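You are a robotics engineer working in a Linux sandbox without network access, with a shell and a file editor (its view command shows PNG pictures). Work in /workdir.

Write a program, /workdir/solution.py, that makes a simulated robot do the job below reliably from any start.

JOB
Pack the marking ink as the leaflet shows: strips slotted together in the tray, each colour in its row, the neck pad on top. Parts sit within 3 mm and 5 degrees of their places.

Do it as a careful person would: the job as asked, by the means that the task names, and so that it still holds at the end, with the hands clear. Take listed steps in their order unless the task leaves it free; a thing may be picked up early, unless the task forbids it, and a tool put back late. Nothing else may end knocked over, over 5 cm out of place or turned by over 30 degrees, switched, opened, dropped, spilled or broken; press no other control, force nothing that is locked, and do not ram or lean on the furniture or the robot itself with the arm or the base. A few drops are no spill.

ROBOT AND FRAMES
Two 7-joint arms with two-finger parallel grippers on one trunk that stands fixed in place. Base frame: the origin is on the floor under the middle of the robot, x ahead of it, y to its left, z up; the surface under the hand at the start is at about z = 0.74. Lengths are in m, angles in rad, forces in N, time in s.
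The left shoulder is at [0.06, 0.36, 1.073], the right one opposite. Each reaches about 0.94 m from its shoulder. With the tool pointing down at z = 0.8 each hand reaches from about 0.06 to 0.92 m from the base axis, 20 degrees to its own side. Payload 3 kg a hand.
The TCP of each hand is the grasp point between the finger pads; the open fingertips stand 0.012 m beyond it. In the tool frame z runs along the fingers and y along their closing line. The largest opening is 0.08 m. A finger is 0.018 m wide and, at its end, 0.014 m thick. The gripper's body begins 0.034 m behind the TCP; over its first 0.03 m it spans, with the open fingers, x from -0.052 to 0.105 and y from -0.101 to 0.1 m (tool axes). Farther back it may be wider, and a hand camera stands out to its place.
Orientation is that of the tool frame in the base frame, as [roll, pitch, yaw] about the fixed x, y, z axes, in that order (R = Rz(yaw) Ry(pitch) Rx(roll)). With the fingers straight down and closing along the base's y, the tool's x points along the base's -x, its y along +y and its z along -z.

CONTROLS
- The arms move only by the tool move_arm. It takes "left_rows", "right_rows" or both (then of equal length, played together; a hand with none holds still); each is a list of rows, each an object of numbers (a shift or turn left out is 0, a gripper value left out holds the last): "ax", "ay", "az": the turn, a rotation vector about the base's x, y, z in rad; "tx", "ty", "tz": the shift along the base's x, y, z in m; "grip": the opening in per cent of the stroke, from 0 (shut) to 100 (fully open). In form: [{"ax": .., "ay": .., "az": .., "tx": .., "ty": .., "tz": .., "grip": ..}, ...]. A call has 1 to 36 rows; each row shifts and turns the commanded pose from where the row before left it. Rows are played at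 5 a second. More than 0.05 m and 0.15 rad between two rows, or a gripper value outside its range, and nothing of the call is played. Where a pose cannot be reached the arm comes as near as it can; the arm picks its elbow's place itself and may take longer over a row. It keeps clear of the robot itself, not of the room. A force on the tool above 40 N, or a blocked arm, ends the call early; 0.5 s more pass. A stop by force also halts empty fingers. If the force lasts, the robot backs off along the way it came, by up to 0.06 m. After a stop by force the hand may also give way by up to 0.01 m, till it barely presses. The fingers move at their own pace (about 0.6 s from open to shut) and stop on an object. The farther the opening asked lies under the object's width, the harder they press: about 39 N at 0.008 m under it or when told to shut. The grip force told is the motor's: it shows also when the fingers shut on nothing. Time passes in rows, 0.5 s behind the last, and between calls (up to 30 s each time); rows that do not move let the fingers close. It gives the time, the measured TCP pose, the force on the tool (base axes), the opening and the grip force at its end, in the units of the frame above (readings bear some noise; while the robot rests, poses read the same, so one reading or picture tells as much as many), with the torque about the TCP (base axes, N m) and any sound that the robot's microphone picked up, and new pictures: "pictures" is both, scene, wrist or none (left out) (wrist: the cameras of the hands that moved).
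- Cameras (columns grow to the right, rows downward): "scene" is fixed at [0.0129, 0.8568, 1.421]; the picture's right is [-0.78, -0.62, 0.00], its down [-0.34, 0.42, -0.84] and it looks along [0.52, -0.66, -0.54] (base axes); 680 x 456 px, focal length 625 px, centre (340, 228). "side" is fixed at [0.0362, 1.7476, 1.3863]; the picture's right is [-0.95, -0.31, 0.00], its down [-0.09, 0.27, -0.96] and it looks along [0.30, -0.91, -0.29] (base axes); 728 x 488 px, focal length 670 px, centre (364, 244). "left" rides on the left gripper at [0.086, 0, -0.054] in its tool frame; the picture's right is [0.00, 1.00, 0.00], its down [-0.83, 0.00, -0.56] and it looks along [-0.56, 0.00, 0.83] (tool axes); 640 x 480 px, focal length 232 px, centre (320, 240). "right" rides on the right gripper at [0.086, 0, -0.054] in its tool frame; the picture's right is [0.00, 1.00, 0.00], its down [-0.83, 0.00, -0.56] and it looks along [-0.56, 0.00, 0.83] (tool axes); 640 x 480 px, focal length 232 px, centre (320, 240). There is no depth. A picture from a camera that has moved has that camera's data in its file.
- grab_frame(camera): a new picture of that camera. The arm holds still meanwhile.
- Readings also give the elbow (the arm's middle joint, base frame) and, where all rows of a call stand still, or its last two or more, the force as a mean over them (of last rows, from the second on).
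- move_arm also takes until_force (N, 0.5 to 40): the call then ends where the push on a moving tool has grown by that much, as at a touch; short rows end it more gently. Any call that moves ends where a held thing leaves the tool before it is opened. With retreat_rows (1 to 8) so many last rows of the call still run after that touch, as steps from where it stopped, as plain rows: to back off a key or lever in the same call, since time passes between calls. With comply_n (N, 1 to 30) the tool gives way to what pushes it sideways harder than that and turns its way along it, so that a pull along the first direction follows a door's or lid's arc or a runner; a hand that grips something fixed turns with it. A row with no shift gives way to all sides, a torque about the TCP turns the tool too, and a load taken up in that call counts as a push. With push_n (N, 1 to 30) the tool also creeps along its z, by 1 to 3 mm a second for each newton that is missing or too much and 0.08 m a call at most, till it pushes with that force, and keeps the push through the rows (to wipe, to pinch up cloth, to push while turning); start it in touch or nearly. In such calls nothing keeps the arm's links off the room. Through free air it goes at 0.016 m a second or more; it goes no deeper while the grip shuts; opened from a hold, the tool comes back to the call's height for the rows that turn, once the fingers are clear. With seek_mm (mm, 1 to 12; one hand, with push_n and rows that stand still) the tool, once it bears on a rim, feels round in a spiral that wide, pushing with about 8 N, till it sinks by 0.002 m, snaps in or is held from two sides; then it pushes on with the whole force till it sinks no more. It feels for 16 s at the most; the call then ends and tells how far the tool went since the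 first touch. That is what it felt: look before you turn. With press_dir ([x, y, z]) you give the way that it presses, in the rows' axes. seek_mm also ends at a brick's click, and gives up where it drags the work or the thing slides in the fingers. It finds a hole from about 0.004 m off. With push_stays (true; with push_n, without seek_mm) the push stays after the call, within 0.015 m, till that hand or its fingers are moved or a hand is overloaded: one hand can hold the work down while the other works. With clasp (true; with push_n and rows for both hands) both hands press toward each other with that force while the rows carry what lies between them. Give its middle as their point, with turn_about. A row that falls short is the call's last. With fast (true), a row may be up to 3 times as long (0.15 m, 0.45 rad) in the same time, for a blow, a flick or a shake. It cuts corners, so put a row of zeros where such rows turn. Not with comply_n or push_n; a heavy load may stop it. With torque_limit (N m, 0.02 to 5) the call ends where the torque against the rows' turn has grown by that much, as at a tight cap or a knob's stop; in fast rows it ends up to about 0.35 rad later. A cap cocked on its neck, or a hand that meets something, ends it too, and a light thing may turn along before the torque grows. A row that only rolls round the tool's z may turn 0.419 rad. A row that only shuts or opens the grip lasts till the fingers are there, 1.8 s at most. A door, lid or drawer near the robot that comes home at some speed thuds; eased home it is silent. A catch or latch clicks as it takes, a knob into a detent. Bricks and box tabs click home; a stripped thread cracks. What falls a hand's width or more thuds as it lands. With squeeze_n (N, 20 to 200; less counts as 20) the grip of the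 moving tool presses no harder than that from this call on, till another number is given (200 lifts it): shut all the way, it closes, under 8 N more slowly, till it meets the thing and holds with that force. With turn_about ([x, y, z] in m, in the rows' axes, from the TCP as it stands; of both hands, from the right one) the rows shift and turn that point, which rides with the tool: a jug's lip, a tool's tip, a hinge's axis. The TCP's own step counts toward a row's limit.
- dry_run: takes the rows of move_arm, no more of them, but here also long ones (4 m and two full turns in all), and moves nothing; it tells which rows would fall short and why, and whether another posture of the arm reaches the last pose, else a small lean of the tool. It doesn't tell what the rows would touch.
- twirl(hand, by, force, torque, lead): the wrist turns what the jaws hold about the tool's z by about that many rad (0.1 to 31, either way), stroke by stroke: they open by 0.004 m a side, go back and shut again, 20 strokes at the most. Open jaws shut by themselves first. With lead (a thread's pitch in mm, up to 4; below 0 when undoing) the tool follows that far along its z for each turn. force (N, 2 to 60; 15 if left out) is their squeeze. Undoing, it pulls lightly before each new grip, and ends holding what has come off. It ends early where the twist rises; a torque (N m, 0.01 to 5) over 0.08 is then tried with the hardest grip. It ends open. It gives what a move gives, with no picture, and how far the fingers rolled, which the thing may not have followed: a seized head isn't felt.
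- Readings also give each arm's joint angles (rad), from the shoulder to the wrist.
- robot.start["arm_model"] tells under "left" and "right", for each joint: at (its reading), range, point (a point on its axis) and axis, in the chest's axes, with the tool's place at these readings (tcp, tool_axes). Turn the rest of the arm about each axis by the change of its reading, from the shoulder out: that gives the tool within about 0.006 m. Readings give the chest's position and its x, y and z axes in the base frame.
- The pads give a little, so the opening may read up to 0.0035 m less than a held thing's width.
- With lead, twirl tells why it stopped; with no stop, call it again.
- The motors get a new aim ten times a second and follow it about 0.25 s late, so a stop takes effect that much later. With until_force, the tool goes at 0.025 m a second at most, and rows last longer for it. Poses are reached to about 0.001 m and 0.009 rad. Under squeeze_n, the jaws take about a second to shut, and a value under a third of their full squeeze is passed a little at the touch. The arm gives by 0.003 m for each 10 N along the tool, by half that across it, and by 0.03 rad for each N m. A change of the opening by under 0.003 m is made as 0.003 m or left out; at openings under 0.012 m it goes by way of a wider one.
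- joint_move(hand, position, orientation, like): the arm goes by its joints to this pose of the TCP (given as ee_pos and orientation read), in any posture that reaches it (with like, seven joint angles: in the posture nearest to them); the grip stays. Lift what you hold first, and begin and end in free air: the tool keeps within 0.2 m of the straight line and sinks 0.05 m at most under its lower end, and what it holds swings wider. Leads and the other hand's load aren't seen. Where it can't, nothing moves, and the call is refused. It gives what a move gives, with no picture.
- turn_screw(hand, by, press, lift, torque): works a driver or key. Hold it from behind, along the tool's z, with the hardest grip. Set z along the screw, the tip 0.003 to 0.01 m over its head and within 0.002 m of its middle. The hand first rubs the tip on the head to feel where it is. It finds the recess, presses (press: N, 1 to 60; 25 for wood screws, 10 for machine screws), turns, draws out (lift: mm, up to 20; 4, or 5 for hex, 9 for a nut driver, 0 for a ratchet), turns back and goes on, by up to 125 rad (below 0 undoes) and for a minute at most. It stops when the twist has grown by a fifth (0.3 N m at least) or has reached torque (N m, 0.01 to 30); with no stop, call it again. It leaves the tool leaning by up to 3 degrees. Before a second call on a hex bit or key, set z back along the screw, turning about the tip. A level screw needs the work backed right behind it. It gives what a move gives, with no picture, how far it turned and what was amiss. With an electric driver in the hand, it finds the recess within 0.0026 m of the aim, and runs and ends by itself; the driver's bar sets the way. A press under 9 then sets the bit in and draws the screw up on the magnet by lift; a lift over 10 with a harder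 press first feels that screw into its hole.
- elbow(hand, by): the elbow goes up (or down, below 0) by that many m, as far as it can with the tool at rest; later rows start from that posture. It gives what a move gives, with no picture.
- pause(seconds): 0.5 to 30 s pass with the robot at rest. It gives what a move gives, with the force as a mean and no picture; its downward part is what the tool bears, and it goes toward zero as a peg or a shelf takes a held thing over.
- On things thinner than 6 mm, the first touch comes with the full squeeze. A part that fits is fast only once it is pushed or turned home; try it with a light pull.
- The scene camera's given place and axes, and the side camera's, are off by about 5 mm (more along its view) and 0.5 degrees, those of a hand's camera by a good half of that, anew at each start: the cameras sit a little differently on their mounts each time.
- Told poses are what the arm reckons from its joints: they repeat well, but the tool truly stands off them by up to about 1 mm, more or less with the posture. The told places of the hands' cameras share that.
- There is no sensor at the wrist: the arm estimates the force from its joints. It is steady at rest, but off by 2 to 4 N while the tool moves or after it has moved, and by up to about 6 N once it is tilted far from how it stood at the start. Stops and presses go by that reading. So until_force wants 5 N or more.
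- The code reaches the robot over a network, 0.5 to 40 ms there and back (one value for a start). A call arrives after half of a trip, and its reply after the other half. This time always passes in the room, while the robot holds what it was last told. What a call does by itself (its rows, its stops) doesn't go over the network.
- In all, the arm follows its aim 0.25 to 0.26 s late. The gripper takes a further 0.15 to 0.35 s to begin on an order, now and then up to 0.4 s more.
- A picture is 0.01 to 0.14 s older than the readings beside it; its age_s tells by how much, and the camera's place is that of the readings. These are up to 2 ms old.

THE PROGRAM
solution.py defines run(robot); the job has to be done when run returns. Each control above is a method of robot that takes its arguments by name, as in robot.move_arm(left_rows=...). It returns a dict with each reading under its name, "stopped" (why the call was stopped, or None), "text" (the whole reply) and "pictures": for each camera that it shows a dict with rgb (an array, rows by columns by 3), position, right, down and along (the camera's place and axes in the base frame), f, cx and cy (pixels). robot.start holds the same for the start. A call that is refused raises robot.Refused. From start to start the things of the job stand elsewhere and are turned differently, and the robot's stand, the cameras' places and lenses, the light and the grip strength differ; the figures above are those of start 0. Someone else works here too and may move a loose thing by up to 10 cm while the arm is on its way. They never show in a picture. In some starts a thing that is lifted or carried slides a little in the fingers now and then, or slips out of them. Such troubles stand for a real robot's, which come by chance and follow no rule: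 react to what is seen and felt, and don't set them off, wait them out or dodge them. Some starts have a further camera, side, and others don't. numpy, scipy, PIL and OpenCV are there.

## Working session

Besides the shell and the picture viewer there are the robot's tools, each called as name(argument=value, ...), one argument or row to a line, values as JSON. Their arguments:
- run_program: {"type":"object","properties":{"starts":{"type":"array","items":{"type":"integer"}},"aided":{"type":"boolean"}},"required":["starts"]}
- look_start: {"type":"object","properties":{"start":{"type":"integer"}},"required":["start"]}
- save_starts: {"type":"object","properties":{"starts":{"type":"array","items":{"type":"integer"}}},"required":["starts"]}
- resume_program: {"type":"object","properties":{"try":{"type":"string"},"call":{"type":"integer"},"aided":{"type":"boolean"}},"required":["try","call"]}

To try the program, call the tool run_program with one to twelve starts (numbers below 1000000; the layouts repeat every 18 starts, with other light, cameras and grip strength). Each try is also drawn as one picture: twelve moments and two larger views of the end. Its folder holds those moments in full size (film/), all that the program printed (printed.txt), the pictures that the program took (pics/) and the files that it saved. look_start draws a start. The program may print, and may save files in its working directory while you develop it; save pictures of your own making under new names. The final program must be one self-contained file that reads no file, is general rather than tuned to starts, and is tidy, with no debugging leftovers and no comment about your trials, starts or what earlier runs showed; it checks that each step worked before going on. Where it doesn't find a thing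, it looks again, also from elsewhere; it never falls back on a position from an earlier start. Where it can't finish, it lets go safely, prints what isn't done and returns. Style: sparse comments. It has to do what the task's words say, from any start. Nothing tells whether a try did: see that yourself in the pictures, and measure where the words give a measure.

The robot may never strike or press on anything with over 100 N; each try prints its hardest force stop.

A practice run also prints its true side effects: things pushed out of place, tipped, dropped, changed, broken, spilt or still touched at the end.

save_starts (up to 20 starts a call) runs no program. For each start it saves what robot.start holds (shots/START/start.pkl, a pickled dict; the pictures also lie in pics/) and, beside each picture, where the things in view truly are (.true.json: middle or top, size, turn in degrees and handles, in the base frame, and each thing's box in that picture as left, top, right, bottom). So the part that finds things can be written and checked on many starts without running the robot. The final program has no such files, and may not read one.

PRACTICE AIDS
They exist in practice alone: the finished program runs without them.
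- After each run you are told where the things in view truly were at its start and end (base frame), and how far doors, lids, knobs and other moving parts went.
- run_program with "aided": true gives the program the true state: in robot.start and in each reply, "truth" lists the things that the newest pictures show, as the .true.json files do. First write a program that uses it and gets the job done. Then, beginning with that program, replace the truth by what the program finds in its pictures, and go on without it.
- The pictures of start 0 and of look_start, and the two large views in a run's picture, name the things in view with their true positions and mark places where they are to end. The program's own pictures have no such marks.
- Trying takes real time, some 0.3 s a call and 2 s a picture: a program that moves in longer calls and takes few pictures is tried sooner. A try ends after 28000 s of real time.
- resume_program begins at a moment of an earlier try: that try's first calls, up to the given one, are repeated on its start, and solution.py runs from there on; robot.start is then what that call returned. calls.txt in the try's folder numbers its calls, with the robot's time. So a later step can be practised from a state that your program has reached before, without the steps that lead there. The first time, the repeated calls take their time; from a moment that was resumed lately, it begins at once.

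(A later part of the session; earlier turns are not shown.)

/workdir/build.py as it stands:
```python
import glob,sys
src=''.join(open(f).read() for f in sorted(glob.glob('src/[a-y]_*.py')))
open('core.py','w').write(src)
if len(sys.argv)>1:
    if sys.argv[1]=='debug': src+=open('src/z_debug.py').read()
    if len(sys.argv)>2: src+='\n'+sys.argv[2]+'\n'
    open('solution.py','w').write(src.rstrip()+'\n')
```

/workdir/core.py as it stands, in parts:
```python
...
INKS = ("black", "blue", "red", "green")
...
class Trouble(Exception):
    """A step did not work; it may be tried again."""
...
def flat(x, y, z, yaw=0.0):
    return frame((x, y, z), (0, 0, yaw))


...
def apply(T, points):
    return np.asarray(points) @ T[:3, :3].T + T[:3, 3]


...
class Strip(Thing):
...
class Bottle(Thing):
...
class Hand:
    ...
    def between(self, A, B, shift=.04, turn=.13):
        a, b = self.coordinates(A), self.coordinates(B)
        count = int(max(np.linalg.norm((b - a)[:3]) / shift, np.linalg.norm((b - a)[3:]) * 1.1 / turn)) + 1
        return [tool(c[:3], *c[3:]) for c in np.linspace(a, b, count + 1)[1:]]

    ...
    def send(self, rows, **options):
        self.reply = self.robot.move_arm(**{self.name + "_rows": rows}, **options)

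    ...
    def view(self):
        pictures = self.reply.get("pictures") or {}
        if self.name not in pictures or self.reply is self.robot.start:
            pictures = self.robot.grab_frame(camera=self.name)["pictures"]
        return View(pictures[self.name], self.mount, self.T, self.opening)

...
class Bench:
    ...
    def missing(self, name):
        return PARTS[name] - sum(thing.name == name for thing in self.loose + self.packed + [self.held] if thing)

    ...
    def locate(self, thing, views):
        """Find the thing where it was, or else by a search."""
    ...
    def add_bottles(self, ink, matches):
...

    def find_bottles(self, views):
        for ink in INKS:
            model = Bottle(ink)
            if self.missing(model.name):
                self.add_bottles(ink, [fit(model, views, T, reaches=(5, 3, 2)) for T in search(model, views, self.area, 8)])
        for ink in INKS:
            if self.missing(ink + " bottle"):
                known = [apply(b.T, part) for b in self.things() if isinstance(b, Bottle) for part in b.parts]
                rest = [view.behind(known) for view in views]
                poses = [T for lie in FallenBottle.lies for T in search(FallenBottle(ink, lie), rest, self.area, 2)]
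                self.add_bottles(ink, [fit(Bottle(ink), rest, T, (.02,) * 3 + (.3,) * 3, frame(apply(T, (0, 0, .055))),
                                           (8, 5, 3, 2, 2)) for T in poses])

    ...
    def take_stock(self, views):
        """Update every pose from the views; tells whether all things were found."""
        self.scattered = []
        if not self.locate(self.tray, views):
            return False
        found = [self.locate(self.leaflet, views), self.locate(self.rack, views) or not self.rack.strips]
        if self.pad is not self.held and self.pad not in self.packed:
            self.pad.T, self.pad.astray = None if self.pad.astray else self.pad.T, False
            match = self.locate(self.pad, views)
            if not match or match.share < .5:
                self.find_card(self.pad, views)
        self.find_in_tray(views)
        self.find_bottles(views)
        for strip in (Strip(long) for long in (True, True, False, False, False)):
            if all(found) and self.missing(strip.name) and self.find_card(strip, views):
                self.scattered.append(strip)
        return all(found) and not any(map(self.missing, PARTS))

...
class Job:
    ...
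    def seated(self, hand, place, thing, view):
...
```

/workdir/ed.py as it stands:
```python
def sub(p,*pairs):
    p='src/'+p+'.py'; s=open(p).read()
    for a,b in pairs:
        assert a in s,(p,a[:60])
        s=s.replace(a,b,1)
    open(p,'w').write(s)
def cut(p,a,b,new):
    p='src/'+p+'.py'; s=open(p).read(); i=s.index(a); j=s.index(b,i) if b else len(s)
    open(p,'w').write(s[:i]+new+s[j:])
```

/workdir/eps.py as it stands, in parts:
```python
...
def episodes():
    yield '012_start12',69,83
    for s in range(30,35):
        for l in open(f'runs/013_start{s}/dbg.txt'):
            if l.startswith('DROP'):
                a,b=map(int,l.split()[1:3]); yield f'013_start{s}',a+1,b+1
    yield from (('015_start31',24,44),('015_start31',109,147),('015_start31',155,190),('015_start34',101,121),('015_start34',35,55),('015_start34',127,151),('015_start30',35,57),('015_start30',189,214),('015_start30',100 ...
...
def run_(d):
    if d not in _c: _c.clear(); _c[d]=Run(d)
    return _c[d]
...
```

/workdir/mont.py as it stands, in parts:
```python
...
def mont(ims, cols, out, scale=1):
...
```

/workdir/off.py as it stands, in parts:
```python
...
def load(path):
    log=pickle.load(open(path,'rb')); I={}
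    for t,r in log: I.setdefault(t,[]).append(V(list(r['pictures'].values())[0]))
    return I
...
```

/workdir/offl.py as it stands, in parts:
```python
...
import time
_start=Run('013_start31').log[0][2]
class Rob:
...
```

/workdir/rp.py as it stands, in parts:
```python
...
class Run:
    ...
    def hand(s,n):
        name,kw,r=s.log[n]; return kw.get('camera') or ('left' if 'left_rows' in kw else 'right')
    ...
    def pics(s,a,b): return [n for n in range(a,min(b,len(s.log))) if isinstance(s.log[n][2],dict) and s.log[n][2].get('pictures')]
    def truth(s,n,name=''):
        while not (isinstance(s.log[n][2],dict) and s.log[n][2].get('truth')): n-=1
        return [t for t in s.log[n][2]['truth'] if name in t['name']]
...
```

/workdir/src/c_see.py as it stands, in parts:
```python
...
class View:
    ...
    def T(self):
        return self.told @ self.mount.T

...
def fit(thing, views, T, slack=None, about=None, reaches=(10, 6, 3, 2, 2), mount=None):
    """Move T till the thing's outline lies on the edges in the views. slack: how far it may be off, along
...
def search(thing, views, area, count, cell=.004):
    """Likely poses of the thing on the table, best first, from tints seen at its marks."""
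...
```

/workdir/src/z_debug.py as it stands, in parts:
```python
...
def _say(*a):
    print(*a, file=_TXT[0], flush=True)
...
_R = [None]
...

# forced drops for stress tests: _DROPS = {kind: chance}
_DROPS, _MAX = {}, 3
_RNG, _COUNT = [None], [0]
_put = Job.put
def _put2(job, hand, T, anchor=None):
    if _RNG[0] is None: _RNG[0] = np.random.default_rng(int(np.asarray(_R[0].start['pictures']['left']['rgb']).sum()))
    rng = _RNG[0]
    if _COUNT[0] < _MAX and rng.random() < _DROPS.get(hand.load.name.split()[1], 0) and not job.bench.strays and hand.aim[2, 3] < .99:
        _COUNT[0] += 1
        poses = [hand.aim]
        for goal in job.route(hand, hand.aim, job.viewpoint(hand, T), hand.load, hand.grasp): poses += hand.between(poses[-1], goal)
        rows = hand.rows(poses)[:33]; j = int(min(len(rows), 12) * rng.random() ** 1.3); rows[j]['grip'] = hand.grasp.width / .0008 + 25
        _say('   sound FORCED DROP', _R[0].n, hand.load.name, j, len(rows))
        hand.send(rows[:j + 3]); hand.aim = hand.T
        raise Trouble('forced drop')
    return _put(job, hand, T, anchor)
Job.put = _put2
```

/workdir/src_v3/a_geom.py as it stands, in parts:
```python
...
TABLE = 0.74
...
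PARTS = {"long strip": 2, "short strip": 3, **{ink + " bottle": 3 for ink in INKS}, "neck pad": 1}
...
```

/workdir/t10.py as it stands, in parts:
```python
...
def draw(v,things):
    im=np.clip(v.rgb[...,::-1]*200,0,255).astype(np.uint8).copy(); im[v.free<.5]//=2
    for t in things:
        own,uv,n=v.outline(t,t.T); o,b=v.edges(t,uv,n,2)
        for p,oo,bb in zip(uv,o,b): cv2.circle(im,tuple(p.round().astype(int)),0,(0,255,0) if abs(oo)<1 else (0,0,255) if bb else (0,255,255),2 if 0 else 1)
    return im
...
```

```bash
cd /workdir && cat > t43.py <<'E'
from eps import *
import time,sys
LAY=pickle.load(open('layouts.pkl','rb'))
EPS=[('008_start1',84,97),('008_start5',172,185),('008_start7',146,159),('008_start10',150,163),('012_start10',145,156),('012_start7',154,171),('012_start15',106,117),('012_start15',128,145),('012_start15',186,197),('012_start15',208,218)]
def bstate(R,b):
    B=copy.deepcopy(LAY[int(R.d.split('start')[1])%18]); B.rack.strips=[]; tr=[t for t in R.truth(b-1) if 'ink' in t['name'] and 'bottle' in t['name']]
    for p in B.places:
        c=apply(B.tray.T@p.at,(0,0,.048))
        if 'strip' in p.name: p.part=Strip('long' in p.name)
        elif 'bottle' in p.name:
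            t=[t for t in tr if np.linalg.norm(c-t['centre'])<.012]
            if t: p.part=Bottle(t[0]['name'].split()[0])
    return B,[t for t in tr if t['tilt']>5 and t['centre'][2]<.9]
if __name__=='__main__':
  for d,a,b in EPS:
    R=run_(d); V=[R.view(n) for n in R.pics(a,b)]
    for sub in (V[:4],V):
        B,odd=bstate(R,b); t0=time.time(); ok=B.take_stock(sub)
        print(d[4:],a,len(sub),ok,{k:B.missing(k) for k in PARTS if B.missing(k)},'%.0fs'%(time.time()-t0),[(s.tint,round(1000*min([np.linalg.norm(s.middle-t['centre']) for t in odd]+[1]))) for s in B.strays],len(odd))
E
python t43.py
```

```text
start1 84 4 True {} 2s [('black', 0)] 1
start1 84 8 True {} 4s [('black', 0)] 1
start5 172 4 True {} 2s [('red', 3)] 1
start5 172 8 True {} 3s [('red', 3)] 1
start7 146 4 True {} 2s [('red', 1)] 1
start7 146 8 True {} 3s [('red', 1)] 1
start10 150 4 True {} 2s [('blue', 3)] 1
start10 150 8 True {} 3s [('blue', 3)] 1
start10 145 4 True {} 2s [('blue', 3)] 1
start10 145 9 True {} 4s [('blue', 2)] 1
start7 154 4 True {} 2s [('blue', 1)] 1
start7 154 14 True {} 6s [('blue', 1)] 1
start15 106 4 True {} 2s [('black', 2)] 1
start15 106 9 True {} 5s [('black', 1)] 1
start15 128 4 False {'red bottle': 1} 4s [('black', 3), ('black', 1)] 2
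start15 128 14 True {} 8s [('black', 1), ('black', 2)] 2
start15 186 4 False {'red bottle': 1} 4s [('black', 2)] 1
start15 186 9 False {'red bottle': 1} 8s [('black', 2)] 1
start15 208 4 False {'red bottle': 1} 3s [('black', 1)] 1
start15 208 9 False {'red bottle': 1} 7s [('black', 1)] 1
```

```bash
cd /workdir && python - <<'E'
from ed import *
sub('e_job',('''    def find_bottles(self, views):
        for ink in INKS:
            model = Bottle(ink)
            if self.missing(model.name):
                self.add_bottles(ink, [fit(model, views, T, reaches=(5, 3, 2)) for T in search(model, views, self.area, 8)])
''','''    def find_bottles(self, views, former):
        for ink in INKS:
            model = Bottle(ink)
            if self.missing(model.name):
                poses = [b.T for b in former if b.tint == ink and not b.astray] + search(model, views, self.area, 8)
                self.add_bottles(ink, [fit(model, views, T, reaches=(5, 3, 2)) for T in poses])
'''),
('''        self.scattered = []
        if not self.locate(self.tray, views):
            return False
''','''        if not self.locate(self.tray, views):
            return False
        former, self.scattered = self.scattered, []
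'''),('self.find_bottles(views)','self.find_bottles(views, former)'))
E
python build.py; python t43.py | tail -6; python - <<'E'
import sys; sys.path.insert(0,'/workdir')
from rp import *
R=Run('013_start31'); print([(t['centre'],t['yaw'],t['tilt']) for t in R.truth(len(R.log)-1,'long')],len(R.log))
for d,n in (('013_start31',23),('012_start12',68),('012_start10',144),('012_start10',161),('012_start7',153)):
    R=Run(d); h=R.hand(n); a,b=R.log[n-1][2],R.log[n][2]; print(d,np.round(np.subtract(b[h+'_ee_pos'],a[h+'_ee_pos']),3),round(b['clock']-a['clock'],2),len(R.log[n][1][h+'_rows']))
E
```

```text
start15 128 4 False {'red bottle': 1} 4s [('black', 3), ('black', 1)] 2
start15 128 14 True {} 9s [('black', 1), ('black', 2)] 2
start15 186 4 False {'red bottle': 1} 4s [('black', 2)] 1
start15 186 9 False {'red bottle': 1} 10s [('black', 2)] 1
start15 208 4 False {'red bottle': 1} 4s [('black', 1)] 1
start15 208 9 False {'red bottle': 1} 8s [('black', 1)] 1
[([0.743, 0.281, 0.798], -84.0, 41), ([0.762, 0.287, 0.785], -84.0, 2)] 46
013_start31 [-0.    -0.     0.102] 1.4 4
012_start12 [ 0.023 -0.126  0.   ] 2.3 15
012_start10 [ 0.113  0.152 -0.001] 1.5 13
012_start10 [0.    0.    0.116] 1.0 4
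012_start7 [0.001 0.    0.114] 1.3 4
```

```bash
cd /workdir && cat > t44.py <<'E'
from t43 import *
R=run_('012_start15'); ns=R.pics(186,197); V=[R.view(n) for n in ns]; b=Bottle('red',flat(.6225,0,TABLE))
for v in V: m=fit(b,[v],b.T,reaches=(5,3,2)); print('%.2f %.2f %d'%(m.share,m.clash,m.hits),end=' | ')
m=fit(b,V,b.T,reaches=(5,3,2)); print(m.share,m.clash,m.hits,m.T[:2,3],R.truth(190,'red'))
mont([draw(v,[b]) for v in V[:6]],3,'v/a.png')
E
python t44.py
```

```text
0.00 1.00 0 | 0.00 0.00 0 | 0.71 0.00 10 | 0.29 0.29 5 | 0.00 0.00 0 | 0.00 0.00 0 | 0.00 0.00 0 | 0.00 0.00 0 | 0.00 0.00 0 | 0.4 0.1111111111111111 16 [ 0.6204618  -0.00138121] [{'name': 'red marking ink bottle', 'centre': [0.685, -0.36, 0.788], 'size': [0.04, 0.04, 0.096], 'yaw': -62.0, 'tilt': 0, 'foot_top_z': [0.74, 0.836]}, {'name': 'red marking ink bottle', 'centre': [0.622, 0.0, 0.788], 'size': [0.04, 0.04, 0.096], 'yaw': -103.0, 'tilt': 0, 'foot_top_z': [0.74, 0.836]}, {'name': 'red marking ink bottle', 'centre': [0.531, -0.247, 0.788], 'size': [0.04, 0.04, 0.096], 'yaw': -144.0, 'tilt': 0, 'foot_top_z': [0.74, 0.836]}]
```

View /workdir/v/a.png

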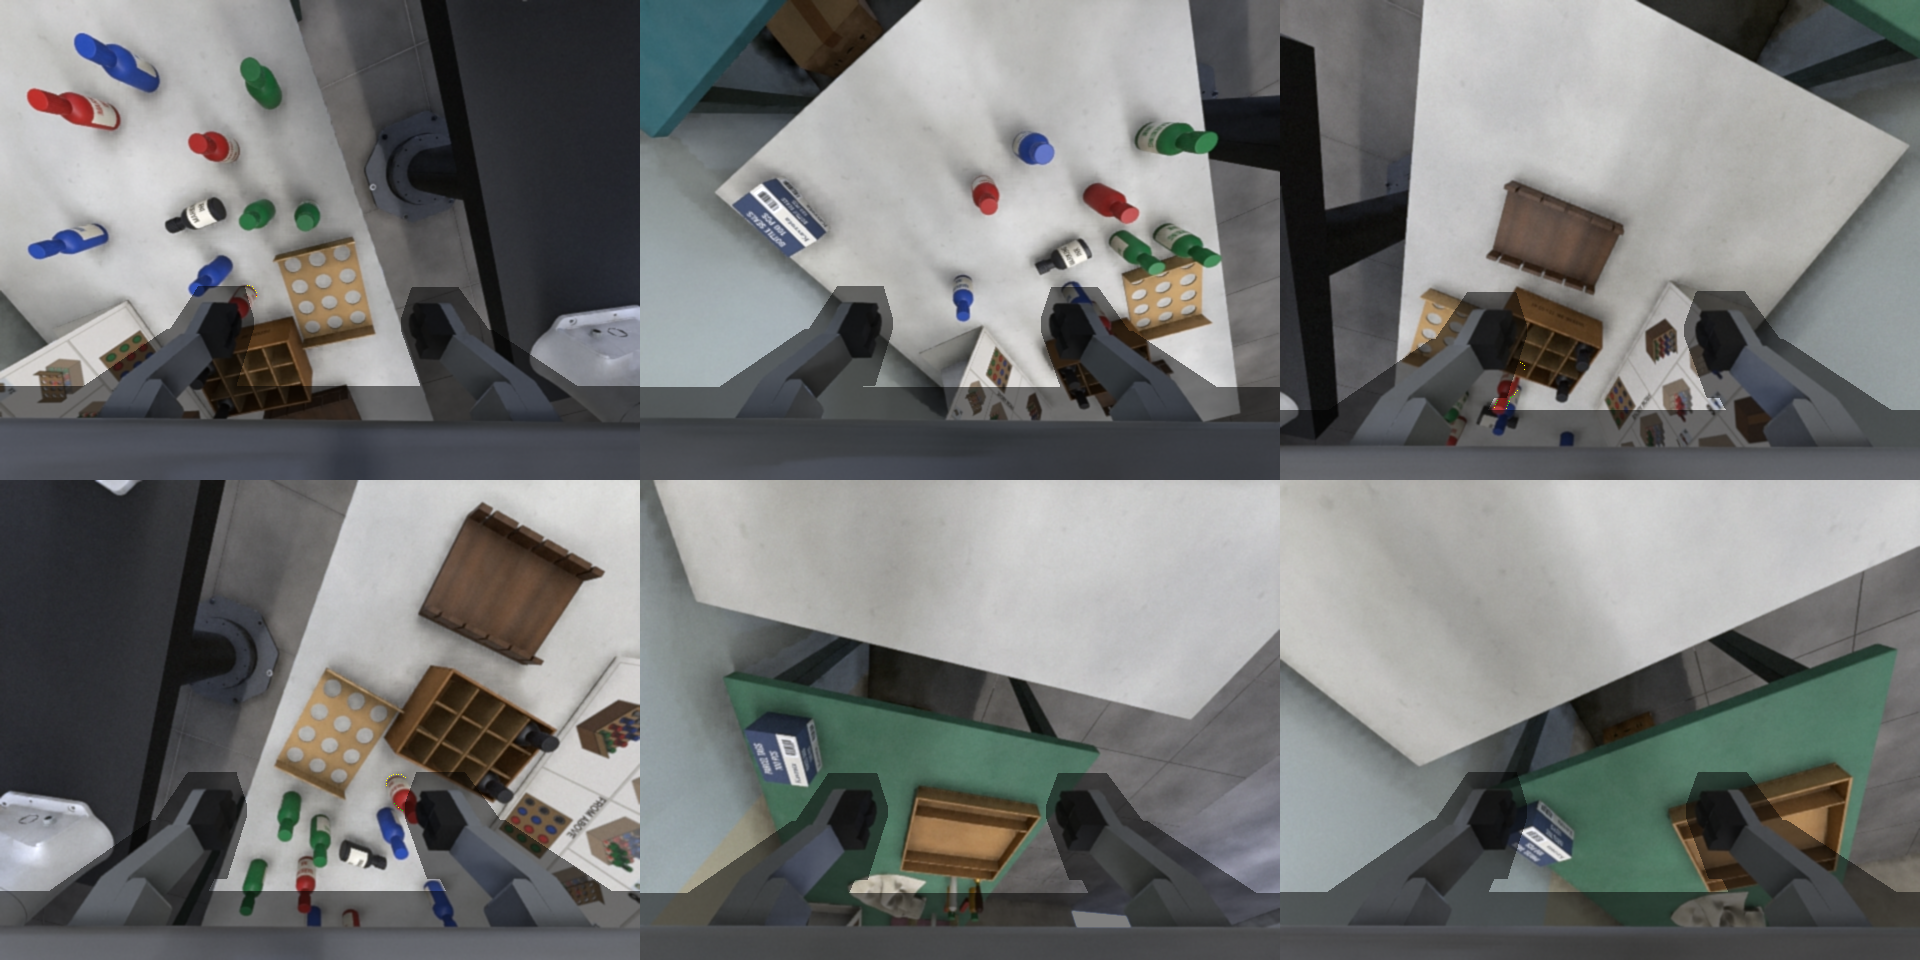

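```bash
cd /workdir && python - <<'E'
from ed import *
cut('z_debug','# forced drops',None,'''# forced drops for stress tests: _DROPS = {kind: chance}
_DROPS, _MAX, _UPTO, _SKIP = {}, 3, 99, ()
_RNG, _COUNT, _WHEN, _FRESH = [None], [0], [0], [True]
_pick, _go, _step = Job.pick, Hand.go, Job.step
def _pick2(job, plan):
    if _RNG[0] is None: _RNG[0] = np.random.default_rng(int(np.asarray(_R[0].start['pictures']['left']['rgb']).sum()))
    _WHEN[0] = 0
    if _FRESH[0] and _COUNT[0] < _MAX and _RNG[0].random() < _DROPS.get(plan.thing.name.split()[1], 0) and not job.bench.strays:
        _WHEN[0] = 1 if _RNG[0].random() < .55 else 2
    _FRESH[0] = False
    return _pick(job, plan)
def _go2(hand, *goals, **k):
    if hand.load and _WHEN[0]:
        _WHEN[0] -= 1
        if not _WHEN[0]:
            _COUNT[0] += 1
            poses = [hand.aim]
            for goal in goals: poses += hand.between(poses[-1], goal) + [goal]
            rows = hand.rows(poses)[:33]; j = int(min(len(rows) - 1, 10) * _RNG[0].random()); rows[j]['grip'] = hand.grasp.width / .0008 + 20
            _say('   sound FORCED DROP', _R[0].n, hand.load.name, j, len(rows))
            hand.send(rows[:j + 3]); hand.aim = hand.T
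            raise Trouble('forced drop')
    return _go(hand, *goals, **k)
def _step2(job, places):
    if len(job.bench.packed) >= _UPTO:
        job.bench.stages = [s for s in job.bench.stages if all(p.part for p in s)]; return True
    r = _step(job, places)
    _FRESH[0] = _FRESH[0] or r
    return r
Job.pick, Hand.go, Job.step = _pick2, _go2, _step2
''')
E
python build.py debug "_DROPS,_MAX,_UPTO={'strip':.55},3,5"
```

```text
(no output)
```

run_program(
  starts=[36,37,38,39,40,41,42,43],
  aided=true,
)

```text
start 36: the program ran to its end; ended at 583 s after 238 calls; force stops 0; side effects: none; picture: runs/016_start36/film.png
truly, at the start (base frame, m): bottle tray middle [0.623, 0.145, 0.775], turned 7.0 degrees; long strip middle [0.591, 0.471, 0.785], turned -93.0 degrees; long strip middle [0.631, 0.469, 0.785], turned -93.0 degrees; short strip middle [0.471, 0.478, 0.785], turned -93.0 degrees; short strip middle [0.511, 0.476, 0.785], turned -93.0 degrees; short strip middle [0.551, 0.473, 0.785], turned -93.0 degrees; black marking ink bottle middle [0.359, -0.192, 0.788], turned 108.0 degrees; black marking ink bottle middle [0.641, -0.145, 0.788], turned 147.0 degrees; black marking ink bottle middle [0.541, -0.025, 0.788], turned 42.0 degrees; blue marking ink bottle middle [0.56, -0.262, 0.788], turned 59.0 degrees; blue marking ink bottle middle [0.434, -0.04, 0.788], turned 154.0 degrees; blue marking ink bottle middle [0.755, -0.304, 0.788], turned 13.0 degrees; red marking ink bottle middle [0.347, -0.057, 0.788], turned -23.0 degrees; red marking ink bottle middle [0.818, -0.098, 0.788], turned 54.0 degrees; red marking ink bottle middle [0.562, -0.11, 0.788], turned -119.0 degrees; green marking ink bottle middle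 [0.69, -0.242, 0.788], turned -178.0 degrees
truly, at the end (base frame, m): bottle tray middle [0.623, 0.145, 0.775], turned 7.0 degrees; long strip middle [0.589, 0.492, 0.775], turned -91.0 degrees; long strip middle [0.631, 0.469, 0.785], turned -92.0 degrees; short strip middle [0.471, 0.477, 0.785], turned -93.0 degrees; short strip middle [0.511, 0.475, 0.785], turned -93.0 degrees; short strip middle [0.55, 0.473, 0.785], turned -93.0 degrees; black marking ink bottle middle [0.359, -0.192, 0.788], turned 108.0 degrees; black marking ink bottle middle [0.641, -0.145, 0.788], turned 147.0 degrees; black marking ink bottle middle [0.541, -0.025, 0.788], turned 42.0 degrees; blue marking ink bottle middle [0.56, -0.262, 0.788], turned 59.0 degrees; blue marking ink bottle middle [0.434, -0.04, 0.788], turned 154.0 degrees; blue marking ink bottle middle [0.755, -0.304, 0.788], turned 13.0 degrees; red marking ink bottle middle [0.347, -0.057, 0.788], turned -23.0 degrees; red marking ink bottle middle [0.818, -0.098, 0.788], turned 54.0 degrees; red marking ink bottle middle [0.562, -0.11, 0.788], turned -119.0 degrees; green marking ink bottle middle [0.69, -0.242, 0.788], turned -178.0 degrees
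Stopped, since the arm fell short. Not packed: 2 x long strip, 3 x short strip, 3 x black bottle, 3 x blue bottle, 3 x red bottle, 3 x green bottle, 1 x neck pad

start 37: the program ran to its end; ended at 291 s after 129 calls; force stops 0; side effects: none; picture: runs/016_start37/film.png
truly, at the start (base frame, m): bottle tray middle [0.534, 0.176, 0.775], turned 109.0 degrees; long strip middle [0.485, 0.413, 0.785], turned -99.0 degrees; long strip middle [0.524, 0.407, 0.785], turned -99.0 degrees; short strip middle [0.366, 0.432, 0.785], turned -99.0 degrees; short strip middle [0.406, 0.426, 0.785], turned -99.0 degrees; short strip middle [0.445, 0.419, 0.785], turned -99.0 degrees; black marking ink bottle middle [0.497, -0.114, 0.788], turned -147.0 degrees; black marking ink bottle middle [0.653, -0.106, 0.788], turned -15.0 degrees; black marking ink bottle middle [0.758, -0.188, 0.788], turned -43.0 degrees; blue marking ink bottle middle [0.641, -0.32, 0.788], turned -115.0 degrees; blue marking ink bottle middle [0.357, -0.202, 0.788], turned -44.0 degrees; blue marking ink bottle middle [0.508, -0.214, 0.788], turned -109.0 degrees; red marking ink bottle middle [0.251, -0.143, 0.788], turned -19.0 degrees; red marking ink bottle middle [0.496, -0.021, 0.788], turned -143.0 degrees; red marking ink bottle middle [0.346, -0.101, 0.788], turned -117.0 degrees; green marking ink bottle middle [0.569, -0.064, 0.788], turned 81.0 degrees
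truly, at the end (base frame, m): bottle tray middle [0.537, 0.174, 0.775], turned 109.0 degrees; long strip middle [0.515, 0.167, 0.777], turned 109.0 degrees; long strip middle [0.559, 0.182, 0.777], turned 109.0 degrees; short strip middle [0.553, 0.13, 0.777], turned -161.0 degrees; short strip middle [0.537, 0.174, 0.777], turned -161.0 degrees; short strip middle [0.522, 0.219, 0.777], turned -161.0 degrees; black marking ink bottle middle [0.497, -0.114, 0.788], turned -147.0 degrees; black marking ink bottle middle [0.653, -0.106, 0.788], turned -15.0 degrees; black marking ink bottle middle [0.758, -0.188, 0.788], turned -43.0 degrees; blue marking ink bottle middle [0.641, -0.32, 0.788], turned -115.0 degrees; blue marking ink bottle middle [0.357, -0.202, 0.788], turned -44.0 degrees; blue marking ink bottle middle [0.508, -0.214, 0.788], turned -109.0 degrees; red marking ink bottle middle [0.251, -0.143, 0.788], turned -19.0 degrees; red marking ink bottle middle [0.496, -0.021, 0.788], turned -143.0 degrees; red marking ink bottle middle [0.346, -0.101, 0.788], turned -117.0 degrees; green marking ink bottle middle [0.569, -0.064, 0.788], turned 81.0 degrees

start 38: the program ran to its end; ended at 322 s after 157 calls; force stops 0; side effects: none; picture: runs/016_start38/film.png
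truly, at the start (base frame, m): bottle tray middle [0.733, 0.082, 0.775], turned -87.0 degrees; long strip middle [0.775, 0.384, 0.785], turned -85.0 degrees; long strip middle [0.815, 0.387, 0.785], turned -85.0 degrees; short strip middle [0.656, 0.373, 0.785], turned -85.0 degrees; short strip middle [0.696, 0.377, 0.785], turned -85.0 degrees; short strip middle [0.736, 0.38, 0.785], turned -85.0 degrees; black marking ink bottle middle [0.466, -0.072, 0.788], turned -43.0 degrees; black marking ink bottle middle [0.763, -0.214, 0.788], turned -179.0 degrees; black marking ink bottle middle [0.476, -0.171, 0.788], turned 8.0 degrees; blue marking ink bottle middle [0.853, 0.051, 0.788], turned 23.0 degrees; blue marking ink bottle middle [0.531, 0.012, 0.788], turned -134.0 degrees; blue marking ink bottle middle [0.567, -0.246, 0.788], turned -170.0 degrees; red marking ink bottle middle [0.668, -0.092, 0.788], turned 23.0 degrees; red marking ink bottle middle [0.593, -0.121, 0.788], turned 21.0 degrees; red marking ink bottle middle [0.918, -0.154, 0.788], turned 88.0 degrees; green marking ink bottle middle [0.665, -0.171, 0.788], turned -39.0 degrees
truly, at the end (base frame, m): bottle tray middle [0.732, 0.078, 0.775], turned -86.0 degrees; long strip middle [0.708, 0.076, 0.777], turned -86.0 degrees; long strip middle [0.755, 0.08, 0.777], turned -86.0 degrees; short strip middle [0.729, 0.125, 0.777], turned 5.0 degrees; short strip middle [0.732, 0.078, 0.777], turned 4.0 degrees; short strip middle [0.735, 0.031, 0.777], turned -176.0 degrees; black marking ink bottle middle [0.466, -0.072, 0.788], turned -43.0 degrees; black marking ink bottle middle [0.763, -0.214, 0.788], turned -179.0 degrees; black marking ink bottle middle [0.476, -0.171,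 0.788], turned 8.0 degrees; blue marking ink bottle middle [0.853, 0.051, 0.788], turned 23.0 degrees; blue marking ink bottle middle [0.531, 0.012, 0.788], turned -134.0 degrees; blue marking ink bottle middle [0.567, -0.246, 0.788], turned -170.0 degrees; red marking ink bottle middle [0.668, -0.092, 0.788], turned 23.0 degrees; red marking ink bottle middle [0.593, -0.121, 0.788], turned 21.0 degrees; red marking ink bottle middle [0.918, -0.154, 0.788], turned 88.0 degrees; green marking ink bottle middle [0.665, -0.171, 0.788], turned -39.0 degrees

start 39: the program ran to its end; ended at 216 s after 100 calls; force stops 0; side effects: none; picture: runs/016_start39/film.png
truly, at the start (base frame, m): bottle tray middle [0.747, 0.008, 0.775], turned 91.0 degrees; long strip middle [0.756, 0.256, 0.785], turned -101.0 degrees; long strip middle [0.795, 0.248, 0.785], turned -101.0 degrees; short strip middle [0.638, 0.278, 0.785], turned -101.0 degrees; short strip middle [0.677, 0.271, 0.785], turned -101.0 degrees; short strip middle [0.717, 0.263, 0.785], turned -101.0 degrees; black marking ink bottle middle [0.819, -0.318, 0.788], turned 95.0 degrees; black marking ink bottle middle [0.468, -0.314, 0.788], turned -71.0 degrees; black marking ink bottle middle [0.663, -0.312, 0.788], turned 111.0 degrees; blue marking ink bottle middle [0.754, -0.222, 0.788], turned -138.0 degrees; blue marking ink bottle middle [0.682, -0.396, 0.788], turned -55.0 degrees; blue marking ink bottle middle [0.441, -0.146, 0.788], turned 95.0 degrees; red marking ink bottle middle [0.584, -0.161, 0.788], turned 175.0 degrees; red marking ink bottle middle [0.515, -0.155, 0.788], turned 156.0 degrees; red marking ink bottle middle [0.416, -0.233, 0.788], turned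 112.0 degrees; green marking ink bottle middle [0.825, -0.235, 0.788], turned 32.0 degrees
truly, at the end (base frame, m): bottle tray middle [0.748, 0.008, 0.775], turned 91.0 degrees; long strip middle [0.771, 0.009, 0.777], turned -89.0 degrees; long strip middle [0.724, 0.008, 0.777], turned -89.0 degrees; short strip middle [0.749, -0.039, 0.777], turned 1.0 degrees; short strip middle [0.748, 0.008, 0.777], turned 1.0 degrees; short strip middle [0.747, 0.055, 0.777], turned 1.0 degrees; black marking ink bottle middle [0.819, -0.318, 0.788], turned 95.0 degrees; black marking ink bottle middle [0.468, -0.314, 0.788], turned -71.0 degrees; black marking ink bottle middle [0.663, -0.312, 0.788], turned 111.0 degrees; blue marking ink bottle middle [0.754, -0.222, 0.788], turned -138.0 degrees; blue marking ink bottle middle [0.682, -0.396, 0.788], turned -55.0 degrees; blue marking ink bottle middle [0.441, -0.146, 0.788], turned 95.0 degrees; red marking ink bottle middle [0.584, -0.161, 0.788], turned 175.0 degrees; red marking ink bottle middle [0.515, -0.155, 0.788], turned 156.0 degrees; red marking ink bottle middle [0.416, -0.233, 0.788], turned 112.0 degrees; green marking ink bottle middle [0.825, -0.235, 0.788], turned 32.0 degrees

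start 40: the program ran to its end; ended at 637 s after 272 calls; force stops 0; side effects: none; picture: runs/016_start40/film.png
truly, at the start (base frame, m): bottle tray middle [0.557, -0.044, 0.775], turned -84.0 degrees; long strip middle [0.451, 0.238, 0.785], turned -63.0 degrees; long strip middle [0.487, 0.256, 0.785], turned -63.0 degrees; short strip middle [0.344, 0.184, 0.785], turned -63.0 degrees; short strip middle [0.379, 0.202, 0.785], turned -63.0 degrees; short strip middle [0.415, 0.22, 0.785], turned -63.0 degrees; black marking ink bottle middle [0.688, -0.032, 0.788], turned -136.0 degrees; black marking ink bottle middle [0.516, -0.275, 0.788], turned 121.0 degrees; black marking ink bottle middle [0.62, -0.207, 0.788], turned -74.0 degrees; blue marking ink bottle middle [0.68, -0.117, 0.788], turned -78.0 degrees; blue marking ink bottle middle [0.512, -0.349, 0.788], turned -15.0 degrees; blue marking ink bottle middle [0.549, -0.205, 0.788], turned 22.0 degrees; red marking ink bottle middle [0.629, -0.449, 0.788], turned -136.0 degrees; red marking ink bottle middle [0.44, -0.301, 0.788], turned -5.0 degrees; red marking ink bottle middle [0.447, -0.417, 0.788], turned 86.0 degrees; green marking ink bottle middle [0.691, -0.201, 0.788], turned -10.0 degrees
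truly, at the end (base frame, m): bottle tray middle [0.563, -0.042, 0.775], turned -84.0 degrees; long strip middle [0.539, -0.043, 0.777], turned -84.0 degrees; long strip middle [0.586, -0.039, 0.777], turned -84.0 degrees; short strip middle [0.562, -0.041, 0.777], turned -174.0 degrees; short strip middle [0.558, 0.005, 0.777], turned -174.0 degrees; short strip middle [0.568, -0.088, 0.777], turned -175.0 degrees; black marking ink bottle middle [0.688, -0.032, 0.788], turned -136.0 degrees; black marking ink bottle middle [0.516, -0.275, 0.788], turned 121.0 degrees; black marking ink bottle middle [0.62, -0.207, 0.788], turned -74.0 degrees; blue marking ink bottle middle [0.68, -0.117, 0.788], turned -78.0 degrees; blue marking ink bottle middle [0.512, -0.349, 0.788], turned -15.0 degrees; blue marking ink bottle middle [0.549, -0.205, 0.788], turned 22.0 degrees; red marking ink bottle middle [0.629, -0.449, 0.788], turned -136.0 degrees; red marking ink bottle middle [0.44, -0.301, 0.788], turned -5.0 degrees; red marking ink bottle middle [0.447, -0.417, 0.788], turned 86.0 degrees; green marking ink bottle middle [0.691, -0.201, 0.788], turned -10.0 degrees
solution.py:1660: RuntimeWarning: invalid value encountered in arccos
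  def _b(b): return '%s%.3f,%.3f' % (b.name[:3], *b.middle[:2]) + ('' if not b.astray else '!z%.3f,t%.0f,h%.0f' % (b.middle[2], np.degrees(np.arccos(b.T[2, 2])), np.degrees(np.arctan2(b.T[1, 2], b.T[0, 2]))))

start 41: the program ran to its end; ended at 356 s after 184 calls; force stops 0; side effects: none; picture: runs/016_start41/film.png
truly, at the start (base frame, m): bottle tray middle [0.676, 0.04, 0.775], turned 96.0 degrees; long strip middle [0.697, 0.312, 0.785], turned -67.0 degrees; long strip middle [0.734, 0.327, 0.785], turned -67.0 degrees; short strip middle [0.586, 0.266, 0.785], turned -67.0 degrees; short strip middle [0.623, 0.281, 0.785], turned -67.0 degrees; short strip middle [0.66, 0.296, 0.785], turned -67.0 degrees; black marking ink bottle middle [0.645, -0.133, 0.788], turned 112.0 degrees; black marking ink bottle middle [0.67, -0.319, 0.788], turned -17.0 degrees; black marking ink bottle middle [0.853, -0.301, 0.788], turned -100.0 degrees; blue marking ink bottle middle [0.755, -0.155, 0.788], turned -22.0 degrees; blue marking ink bottle middle [0.737, -0.427, 0.788], turned 49.0 degrees; blue marking ink bottle middle [0.402, -0.139, 0.788], turned 113.0 degrees; red marking ink bottle middle [0.577, -0.195, 0.788], turned -2.0 degrees; red marking ink bottle middle [0.443, -0.336, 0.788], turned -72.0 degrees; red marking ink bottle middle [0.573, -0.332, 0.788], turned -129.0 degrees; green marking ink bottle middle [0.59, -0.451, 0.788], turned -103.0 degrees
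truly, at the end (base frame, m): bottle tray middle [0.679, 0.04, 0.775], turned 96.0 degrees; long strip middle [0.656, 0.037, 0.777], turned -84.0 degrees; long strip middle [0.703, 0.042, 0.777], turned -84.0 degrees; short strip middle [0.675, 0.086, 0.777], turned -175.0 degrees; short strip middle [0.679, 0.04, 0.777], turned 5.0 degrees; short strip middle [0.684, -0.007, 0.777], turned 5.0 degrees; black marking ink bottle middle [0.645, -0.133, 0.788], turned 112.0 degrees; black marking ink bottle middle [0.67, -0.319, 0.788], turned -17.0 degrees; black marking ink bottle middle [0.853, -0.301, 0.788], turned -100.0 degrees; blue marking ink bottle middle [0.755, -0.155, 0.788], turned -22.0 degrees; blue marking ink bottle middle [0.737, -0.427, 0.788], turned 49.0 degrees; blue marking ink bottle middle [0.402, -0.139, 0.788], turned 113.0 degrees; red marking ink bottle middle [0.577, -0.195, 0.788], turned -2.0 degrees; red marking ink bottle middle [0.443, -0.336, 0.788], turned -72.0 degrees; red marking ink bottle middle [0.573, -0.332, 0.788], turned -129.0 degrees; green marking ink bottle middle [0.59, -0.451, 0.788], turned -103.0 degrees

start 42: the program ran to its end; ended at 928 s after 365 calls; force stops 0; side effects: none; picture: runs/016_start42/film.png
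truly, at the start (base frame, m): bottle tray middle [0.582, 0.04, 0.775], turned -91.0 degrees; long strip middle [0.504, 0.272, 0.785], turned -89.0 degrees; long strip middle [0.544, 0.273, 0.785], turned -89.0 degrees; short strip middle [0.384, 0.269, 0.785], turned -89.0 degrees; short strip middle [0.424, 0.27, 0.785], turned -89.0 degrees; short strip middle [0.464, 0.271, 0.785], turned -89.0 degrees; black marking ink bottle middle [0.64, -0.181, 0.788], turned 89.0 degrees; black marking ink bottle middle [0.483, -0.38, 0.788], turned -173.0 degrees; black marking ink bottle middle [0.389, -0.125, 0.788], turned 103.0 degrees; blue marking ink bottle middle [0.499, -0.153, 0.788], turned -124.0 degrees; blue marking ink bottle middle [0.7, -0.248, 0.788], turned 74.0 degrees; blue marking ink bottle middle [0.435, -0.304, 0.788], turned -86.0 degrees; red marking ink bottle middle [0.573, -0.241, 0.788], turned -36.0 degrees; red marking ink bottle middle [0.737, 0.084, 0.788], turned 30.0 degrees; red marking ink bottle middle [0.688, -0.443, 0.788], turned -172.0 degrees; green marking ink bottle middle [0.37, -0.269, 0.788], turned 157.0 degrees
truly, at the end (base frame, m): bottle tray middle [0.585, 0.038, 0.775], turned -92.0 degrees; long strip middle [0.562, 0.039, 0.777], turned -92.0 degrees; long strip middle [0.609, 0.037, 0.777], turned -92.0 degrees; short strip middle [0.584, -0.009, 0.777], turned -3.0 degrees; short strip middle [0.587, 0.085, 0.777], turned -2.0 degrees; short strip middle [0.585, 0.038, 0.777], turned -2.0 degrees; black marking ink bottle middle [0.64, -0.181, 0.788], turned 89.0 degrees; black marking ink bottle middle [0.483, -0.38, 0.788], turned -173.0 degrees; black marking ink bottle middle [0.389, -0.125, 0.788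], turned 103.0 degrees; blue marking ink bottle middle [0.499, -0.153, 0.788], turned -124.0 degrees; blue marking ink bottle middle [0.7, -0.248, 0.788], turned 74.0 degrees; blue marking ink bottle middle [0.435, -0.304, 0.788], turned -86.0 degrees; red marking ink bottle middle [0.573, -0.241, 0.788], turned -36.0 degrees; red marking ink bottle middle [0.737, 0.084, 0.788], turned 30.0 degrees; red marking ink bottle middle [0.688, -0.443, 0.788], turned -172.0 degrees; green marking ink bottle middle [0.37, -0.269, 0.788], turned 157.0 degrees

start 43: the program ran to its end; ended at 712 s after 317 calls; force stops 0; side effects: none; picture: runs/016_start43/film.png
truly, at the start (base frame, m): bottle tray middle [0.586, 0.184, 0.775], turned 43.0 degrees; long strip middle [0.563, 0.423, 0.785], turned -83.0 degrees; long strip middle [0.603, 0.427, 0.785], turned -83.0 degrees; short strip middle [0.444, 0.409, 0.785], turned -83.0 degrees; short strip middle [0.484, 0.413, 0.785], turned -83.0 degrees; short strip middle [0.523, 0.418, 0.785], turned -83.0 degrees; black marking ink bottle middle [0.752, -0.054, 0.788], turned -125.0 degrees; black marking ink bottle middle [0.806, -0.169, 0.788], turned 95.0 degrees; black marking ink bottle middle [0.719, -0.148, 0.788], turned -157.0 degrees; blue marking ink bottle middle [0.641, 0.011, 0.788], turned 89.0 degrees; blue marking ink bottle middle [0.459, -0.027, 0.788], turned 109.0 degrees; blue marking ink bottle middle [0.337, -0.133, 0.788], turned -144.0 degrees; red marking ink bottle middle [0.626, -0.289, 0.788], turned -174.0 degrees; red marking ink bottle middle [0.56, -0.101, 0.788], turned -87.0 degrees; red marking ink bottle middle [0.46, -0.141, 0.788], turned 165.0 degrees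; green marking ink bottle middle [0.581, 0.001, 0.788], turned 94.0 degrees
truly, at the end (base frame, m): bottle tray middle [0.589, 0.184, 0.775], turned 42.0 degrees; long strip middle [0.604, 0.167, 0.777], turned -137.0 degrees; long strip middle [0.573, 0.201, 0.777], turned 43.0 degrees; short strip middle [0.469, 0.294, 0.761], turned -70.0 degrees; short strip middle [0.486, 0.415, 0.785], turned -83.0 degrees; short strip middle [0.554, 0.152, 0.777], turned -47.0 degrees; black marking ink bottle middle [0.752, -0.054, 0.788], turned -125.0 degrees; black marking ink bottle middle [0.806, -0.169, 0.788], turned 95.0 degrees; black marking ink bottle middle [0.719, -0.148, 0.788], turned -157.0 degrees; blue marking ink bottle middle [0.641, 0.011, 0.788], turned 89.0 degrees; blue marking ink bottle middle [0.459, -0.027, 0.788], turned 109.0 degrees; blue marking ink bottle middle [0.337, -0.133, 0.788], turned -144.0 degrees; red marking ink bottle middle [0.626, -0.289, 0.788], turned -174.0 degrees; red marking ink bottle middle [0.56, -0.101, 0.788], turned -87.0 degrees; red marking ink bottle middle [0.46, -0.141, 0.788], turned 165.0 degrees; green marking ink bottle middle [0.581, 0.001, 0.788], turned 94.0 degrees
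Stopped, since the short strip is not where it was. Not packed: 2 x short strip, 3 x black bottle, 3 x blue bottle, 3 x red bottle, 3 x green bottle, 1 x neck pad
```

```bash
cd /workdir; cat > summ.sh <<'E'
#!/bin/bash
for d in runs/$1_start${4:-*}; do echo "--- $d $(tail -1 $d/dbg.txt | cut -c1-100) $(cat $d/printed.txt | head -1 | cut -c1-70)"; grep -E "TROUBLE|seated.*False|RELAY|HANDOVER|SHOVE|stop:|sound|odd|Error|refused" $d/dbg.txt | grep -v "forced drop\|thud" | sed "s/!! TROUBLE/!!/; s/   sound //; s/ survey odd://; s/hand_over HANDOVER from/HO/; s/ moved \[[^]]*\]//; s/set_down //; s/['(),]//g" | cut -c1-${2:-130} | head -${3:-8}; done
E
./summ.sh 016 130 22
```

```text
--- runs/016_start36 END 238 582.8 Stopped, since the arm fell short. Not packed: 2 x long strip, 3 x sho
FORCED DROP 32 long strip 1 4
56 143s [long  [0.57 0.473 0.797] -93.0 42 short [0.55 0.474 0.785] -93.0 3] seen lon0.5710.473!z0.799t42h177
99 250s [long  [0.589 0.493 0.775] -91.0 90 short [0.55 0.473 0.785] -93.0 3] seen lon0.5890.492!z0.777t90h179
99 250s drag SHOVE True
99 250s make_room RELAY room for lon0.5710.473!z0.799t42h177
!! 104 271.5 step the long strip is not where it was
129 326s [long  [0.589 0.493 0.775] -91.0 90 short [0.55 0.473 0.785] -93.0 3] seen lon0.5890.492!z0.777t90h179
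!! 133 338.8 step the long strip is not where it was
158 389s [long  [0.589 0.492 0.775] -91.0 90 short [0.55 0.473 0.785] -93.0 3] seen lon0.5890.492!z0.777t90h179
!! 162 402.9 step the long strip is not where it was
187 458s [long  [0.589 0.492 0.775] -91.0 90 short [0.55 0.473 0.785] -93.0 3] seen lon0.5890.492!z0.777t90h179
!! 191 472.2 step the long strip is not where it was
216 522s [long  [0.589 0.492 0.775] -91.0 90 short [0.55 0.473 0.785] -93.0 3] seen lon0.5890.492!z0.777t90h179
!! 220 537.8 step the long strip is not where it was
!! 237 579.7 survey the arm fell short
--- runs/016_start37 END 129 291.4 
FORCED DROP 44 short strip 0 4
67 160s [] seen sho0.4460.421!z0.787t0h-134
FORCED DROP 83 short strip 1 4
105 238s [] seen sho0.4050.427!z0.787t0h-176
--- runs/016_start38 END 157 321.8 
FORCED DROP 23 long strip 5 8
44 106s [long  [0.711 0.118 0.788] -57.0 90] seen lon0.7100.119!z0.790t89h-146
64 142s HO left s0.87 c0.00 h439 cost 3.0 true [0.5 -0.6 -0.6] tilt 91
78 162s HO right s0.80 c0.07 h614 cost 0.0 true [0.4 0.1 -0.0] tilt 41
FORCED DROP 101 short strip 7 15
123 248s [short [0.677 0.223 0.772] -35.0 13] seen sho0.6760.223!z0.773t14h-125
--- runs/016_start39 END 100 216.3 
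FORCED DROP 55 short strip 0 4
77 161s [] seen sho0.6760.272!z0.785t1h-3
--- runs/016_start40 END 272 637.2 solution.py:1660: RuntimeWarning: invalid value encountered in arccos
FORCED DROP 34 long strip 5 8
74 174s [long  [0.555 0.004 0.802] -51.0 76] seen lon0.5560.004!z0.804t75h-131
95 221s HO left s0.81 c0.01 h446 cost 3.0 true [1.2 -0.0 -0.4] tilt 39
101 232s RELAY 0.45150.23770.7520-63.7
!! 106 242.5 step the strip rack is not where it was
113 258s [long  [0.452 0.239 0.797] -64.0 10] seen 
!! 122 275.8 step the long strip does not go down to its place
128 291s [long  [0.333 -0.5 1.104] 180.0 27] seen 
135 309s RELAY 0.44990.24080.7520116.7
FORCED DROP 162 short strip 0 4
202 454s [] seen sho0.3800.206!z0.787t0h155
FORCED DROP 218 short strip 1 4
260 599s [] seen sho0.4170.224!z0.786t0h70
--- runs/016_start41 END 184 355.6 
FORCED DROP 33 long strip 0 4
53 118s [long  [0.703 0.316 0.775] -67.0 90] seen lon0.7040.316!z0.777t90h-158
73 154s HO left s0.83 c0.00 h410 cost 3.0 true [0.9 0.7 6.3] tilt 90
87 173s HO right s0.86 c0.03 h755 cost 0.0 true [-0.1 -0.1 2.1] tilt 42
FORCED DROP 99 short strip 7 12
121 240s [short [0.589 0.133 0.801] -17.0 90] seen sho0.5890.133!z0.803t89h-109
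141 279s HO left s0.70 c0.03 h429 cost 3.0 true [-1.2 0.4 -0.5] tilt 89
155 301s HO right s0.88 c0.00 h533 cost 0.0 true [0.8 0.1 1.3] tilt 62
--- runs/016_start42 END 365 928.2 
FORCED DROP 34 long strip 1 6
56 124s [long  [0.573 0.204 0.811] -92.0 28] seen lon0.5740.203!z0.813t28h88
!! 60 140.1 step the long strip is not where it was
108 254s [long  [0.573 0.204 0.811] -92.0 28] seen lon0.5730.203!z0.812t28h88
!! 112 278.5 step the long strip is not where it was
160 393s [long  [0.573 0.204 0.811] -92.0 28] seen lon0.5730.204!z0.812t28h88
!! 164 421.4 step the long strip is not where it was
217 553s [long  [0.573 0.204 0.811] -92.0 28] seen lon0.5730.203!z0.813t28h88
FORCED DROP 234 short strip 0 4
279 708s [] seen sho0.4240.268!z0.785t1h47
FORCED DROP 307 short strip 1 4
351 882s [] seen sho0.3860.272!z0.785t0h-12
--- runs/016_start43 END 317 712.4 Stopped, since the short strip is not where it was. Not packed: 2 x sh
FORCED DROP 34 long strip 3 20
56 126s [long  [0.607 0.392 0.771] -53.0 95] seen lon0.6070.391!z0.773t97h36
76 165s HO left s0.62 c0.11 h411 cost 3.0 true [-0.7 0.5 2.5] tilt 105
90 185s HO right s0.91 c0.02 h708 cost 0.0 true [-0.2 -0.0 0.5] tilt 40
FORCED DROP 113 short strip 2 7
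135 274s [short [0.469 0.294 0.761] -70.0 93] seen sho0.4690.293!z0.763t93h-161
!! 140 293.2 step the short strip is not where it was
164 343s [short [0.469 0.294 0.761] -70.0 93] seen sho0.4680.293!z0.763t93h-161
!! 169 363.2 step the short strip is not where it was
193 412s [short [0.469 0.294 0.761] -70.0 93] seen sho0.4690.293!z0.763t92h-161
!! 198 431.9 step the short strip is not where it was
222 483s [short [0.469 0.294 0.761] -70.0 93] seen sho0.4690.293!z0.763t93h-161
!! 227 503.7 step the short strip is not where it was
251 550s [short [0.469 0.294 0.761] -70.0 93] seen sho0.4690.293!z0.763t92h-161
!! 256 571.3 step the short strip is not where it was
280 621s [short [0.469 0.294 0.761] -70.0 93] seen sho0.4690.293!z0.763t92h-161
!! 285 640.6 step the short strip is not where it was
309 687s [short [0.469 0.294 0.761] -70.0 93] seen sho0.4690.293!z0.763t92h-161
!! 314 704.8 step the short strip is not where it was
```

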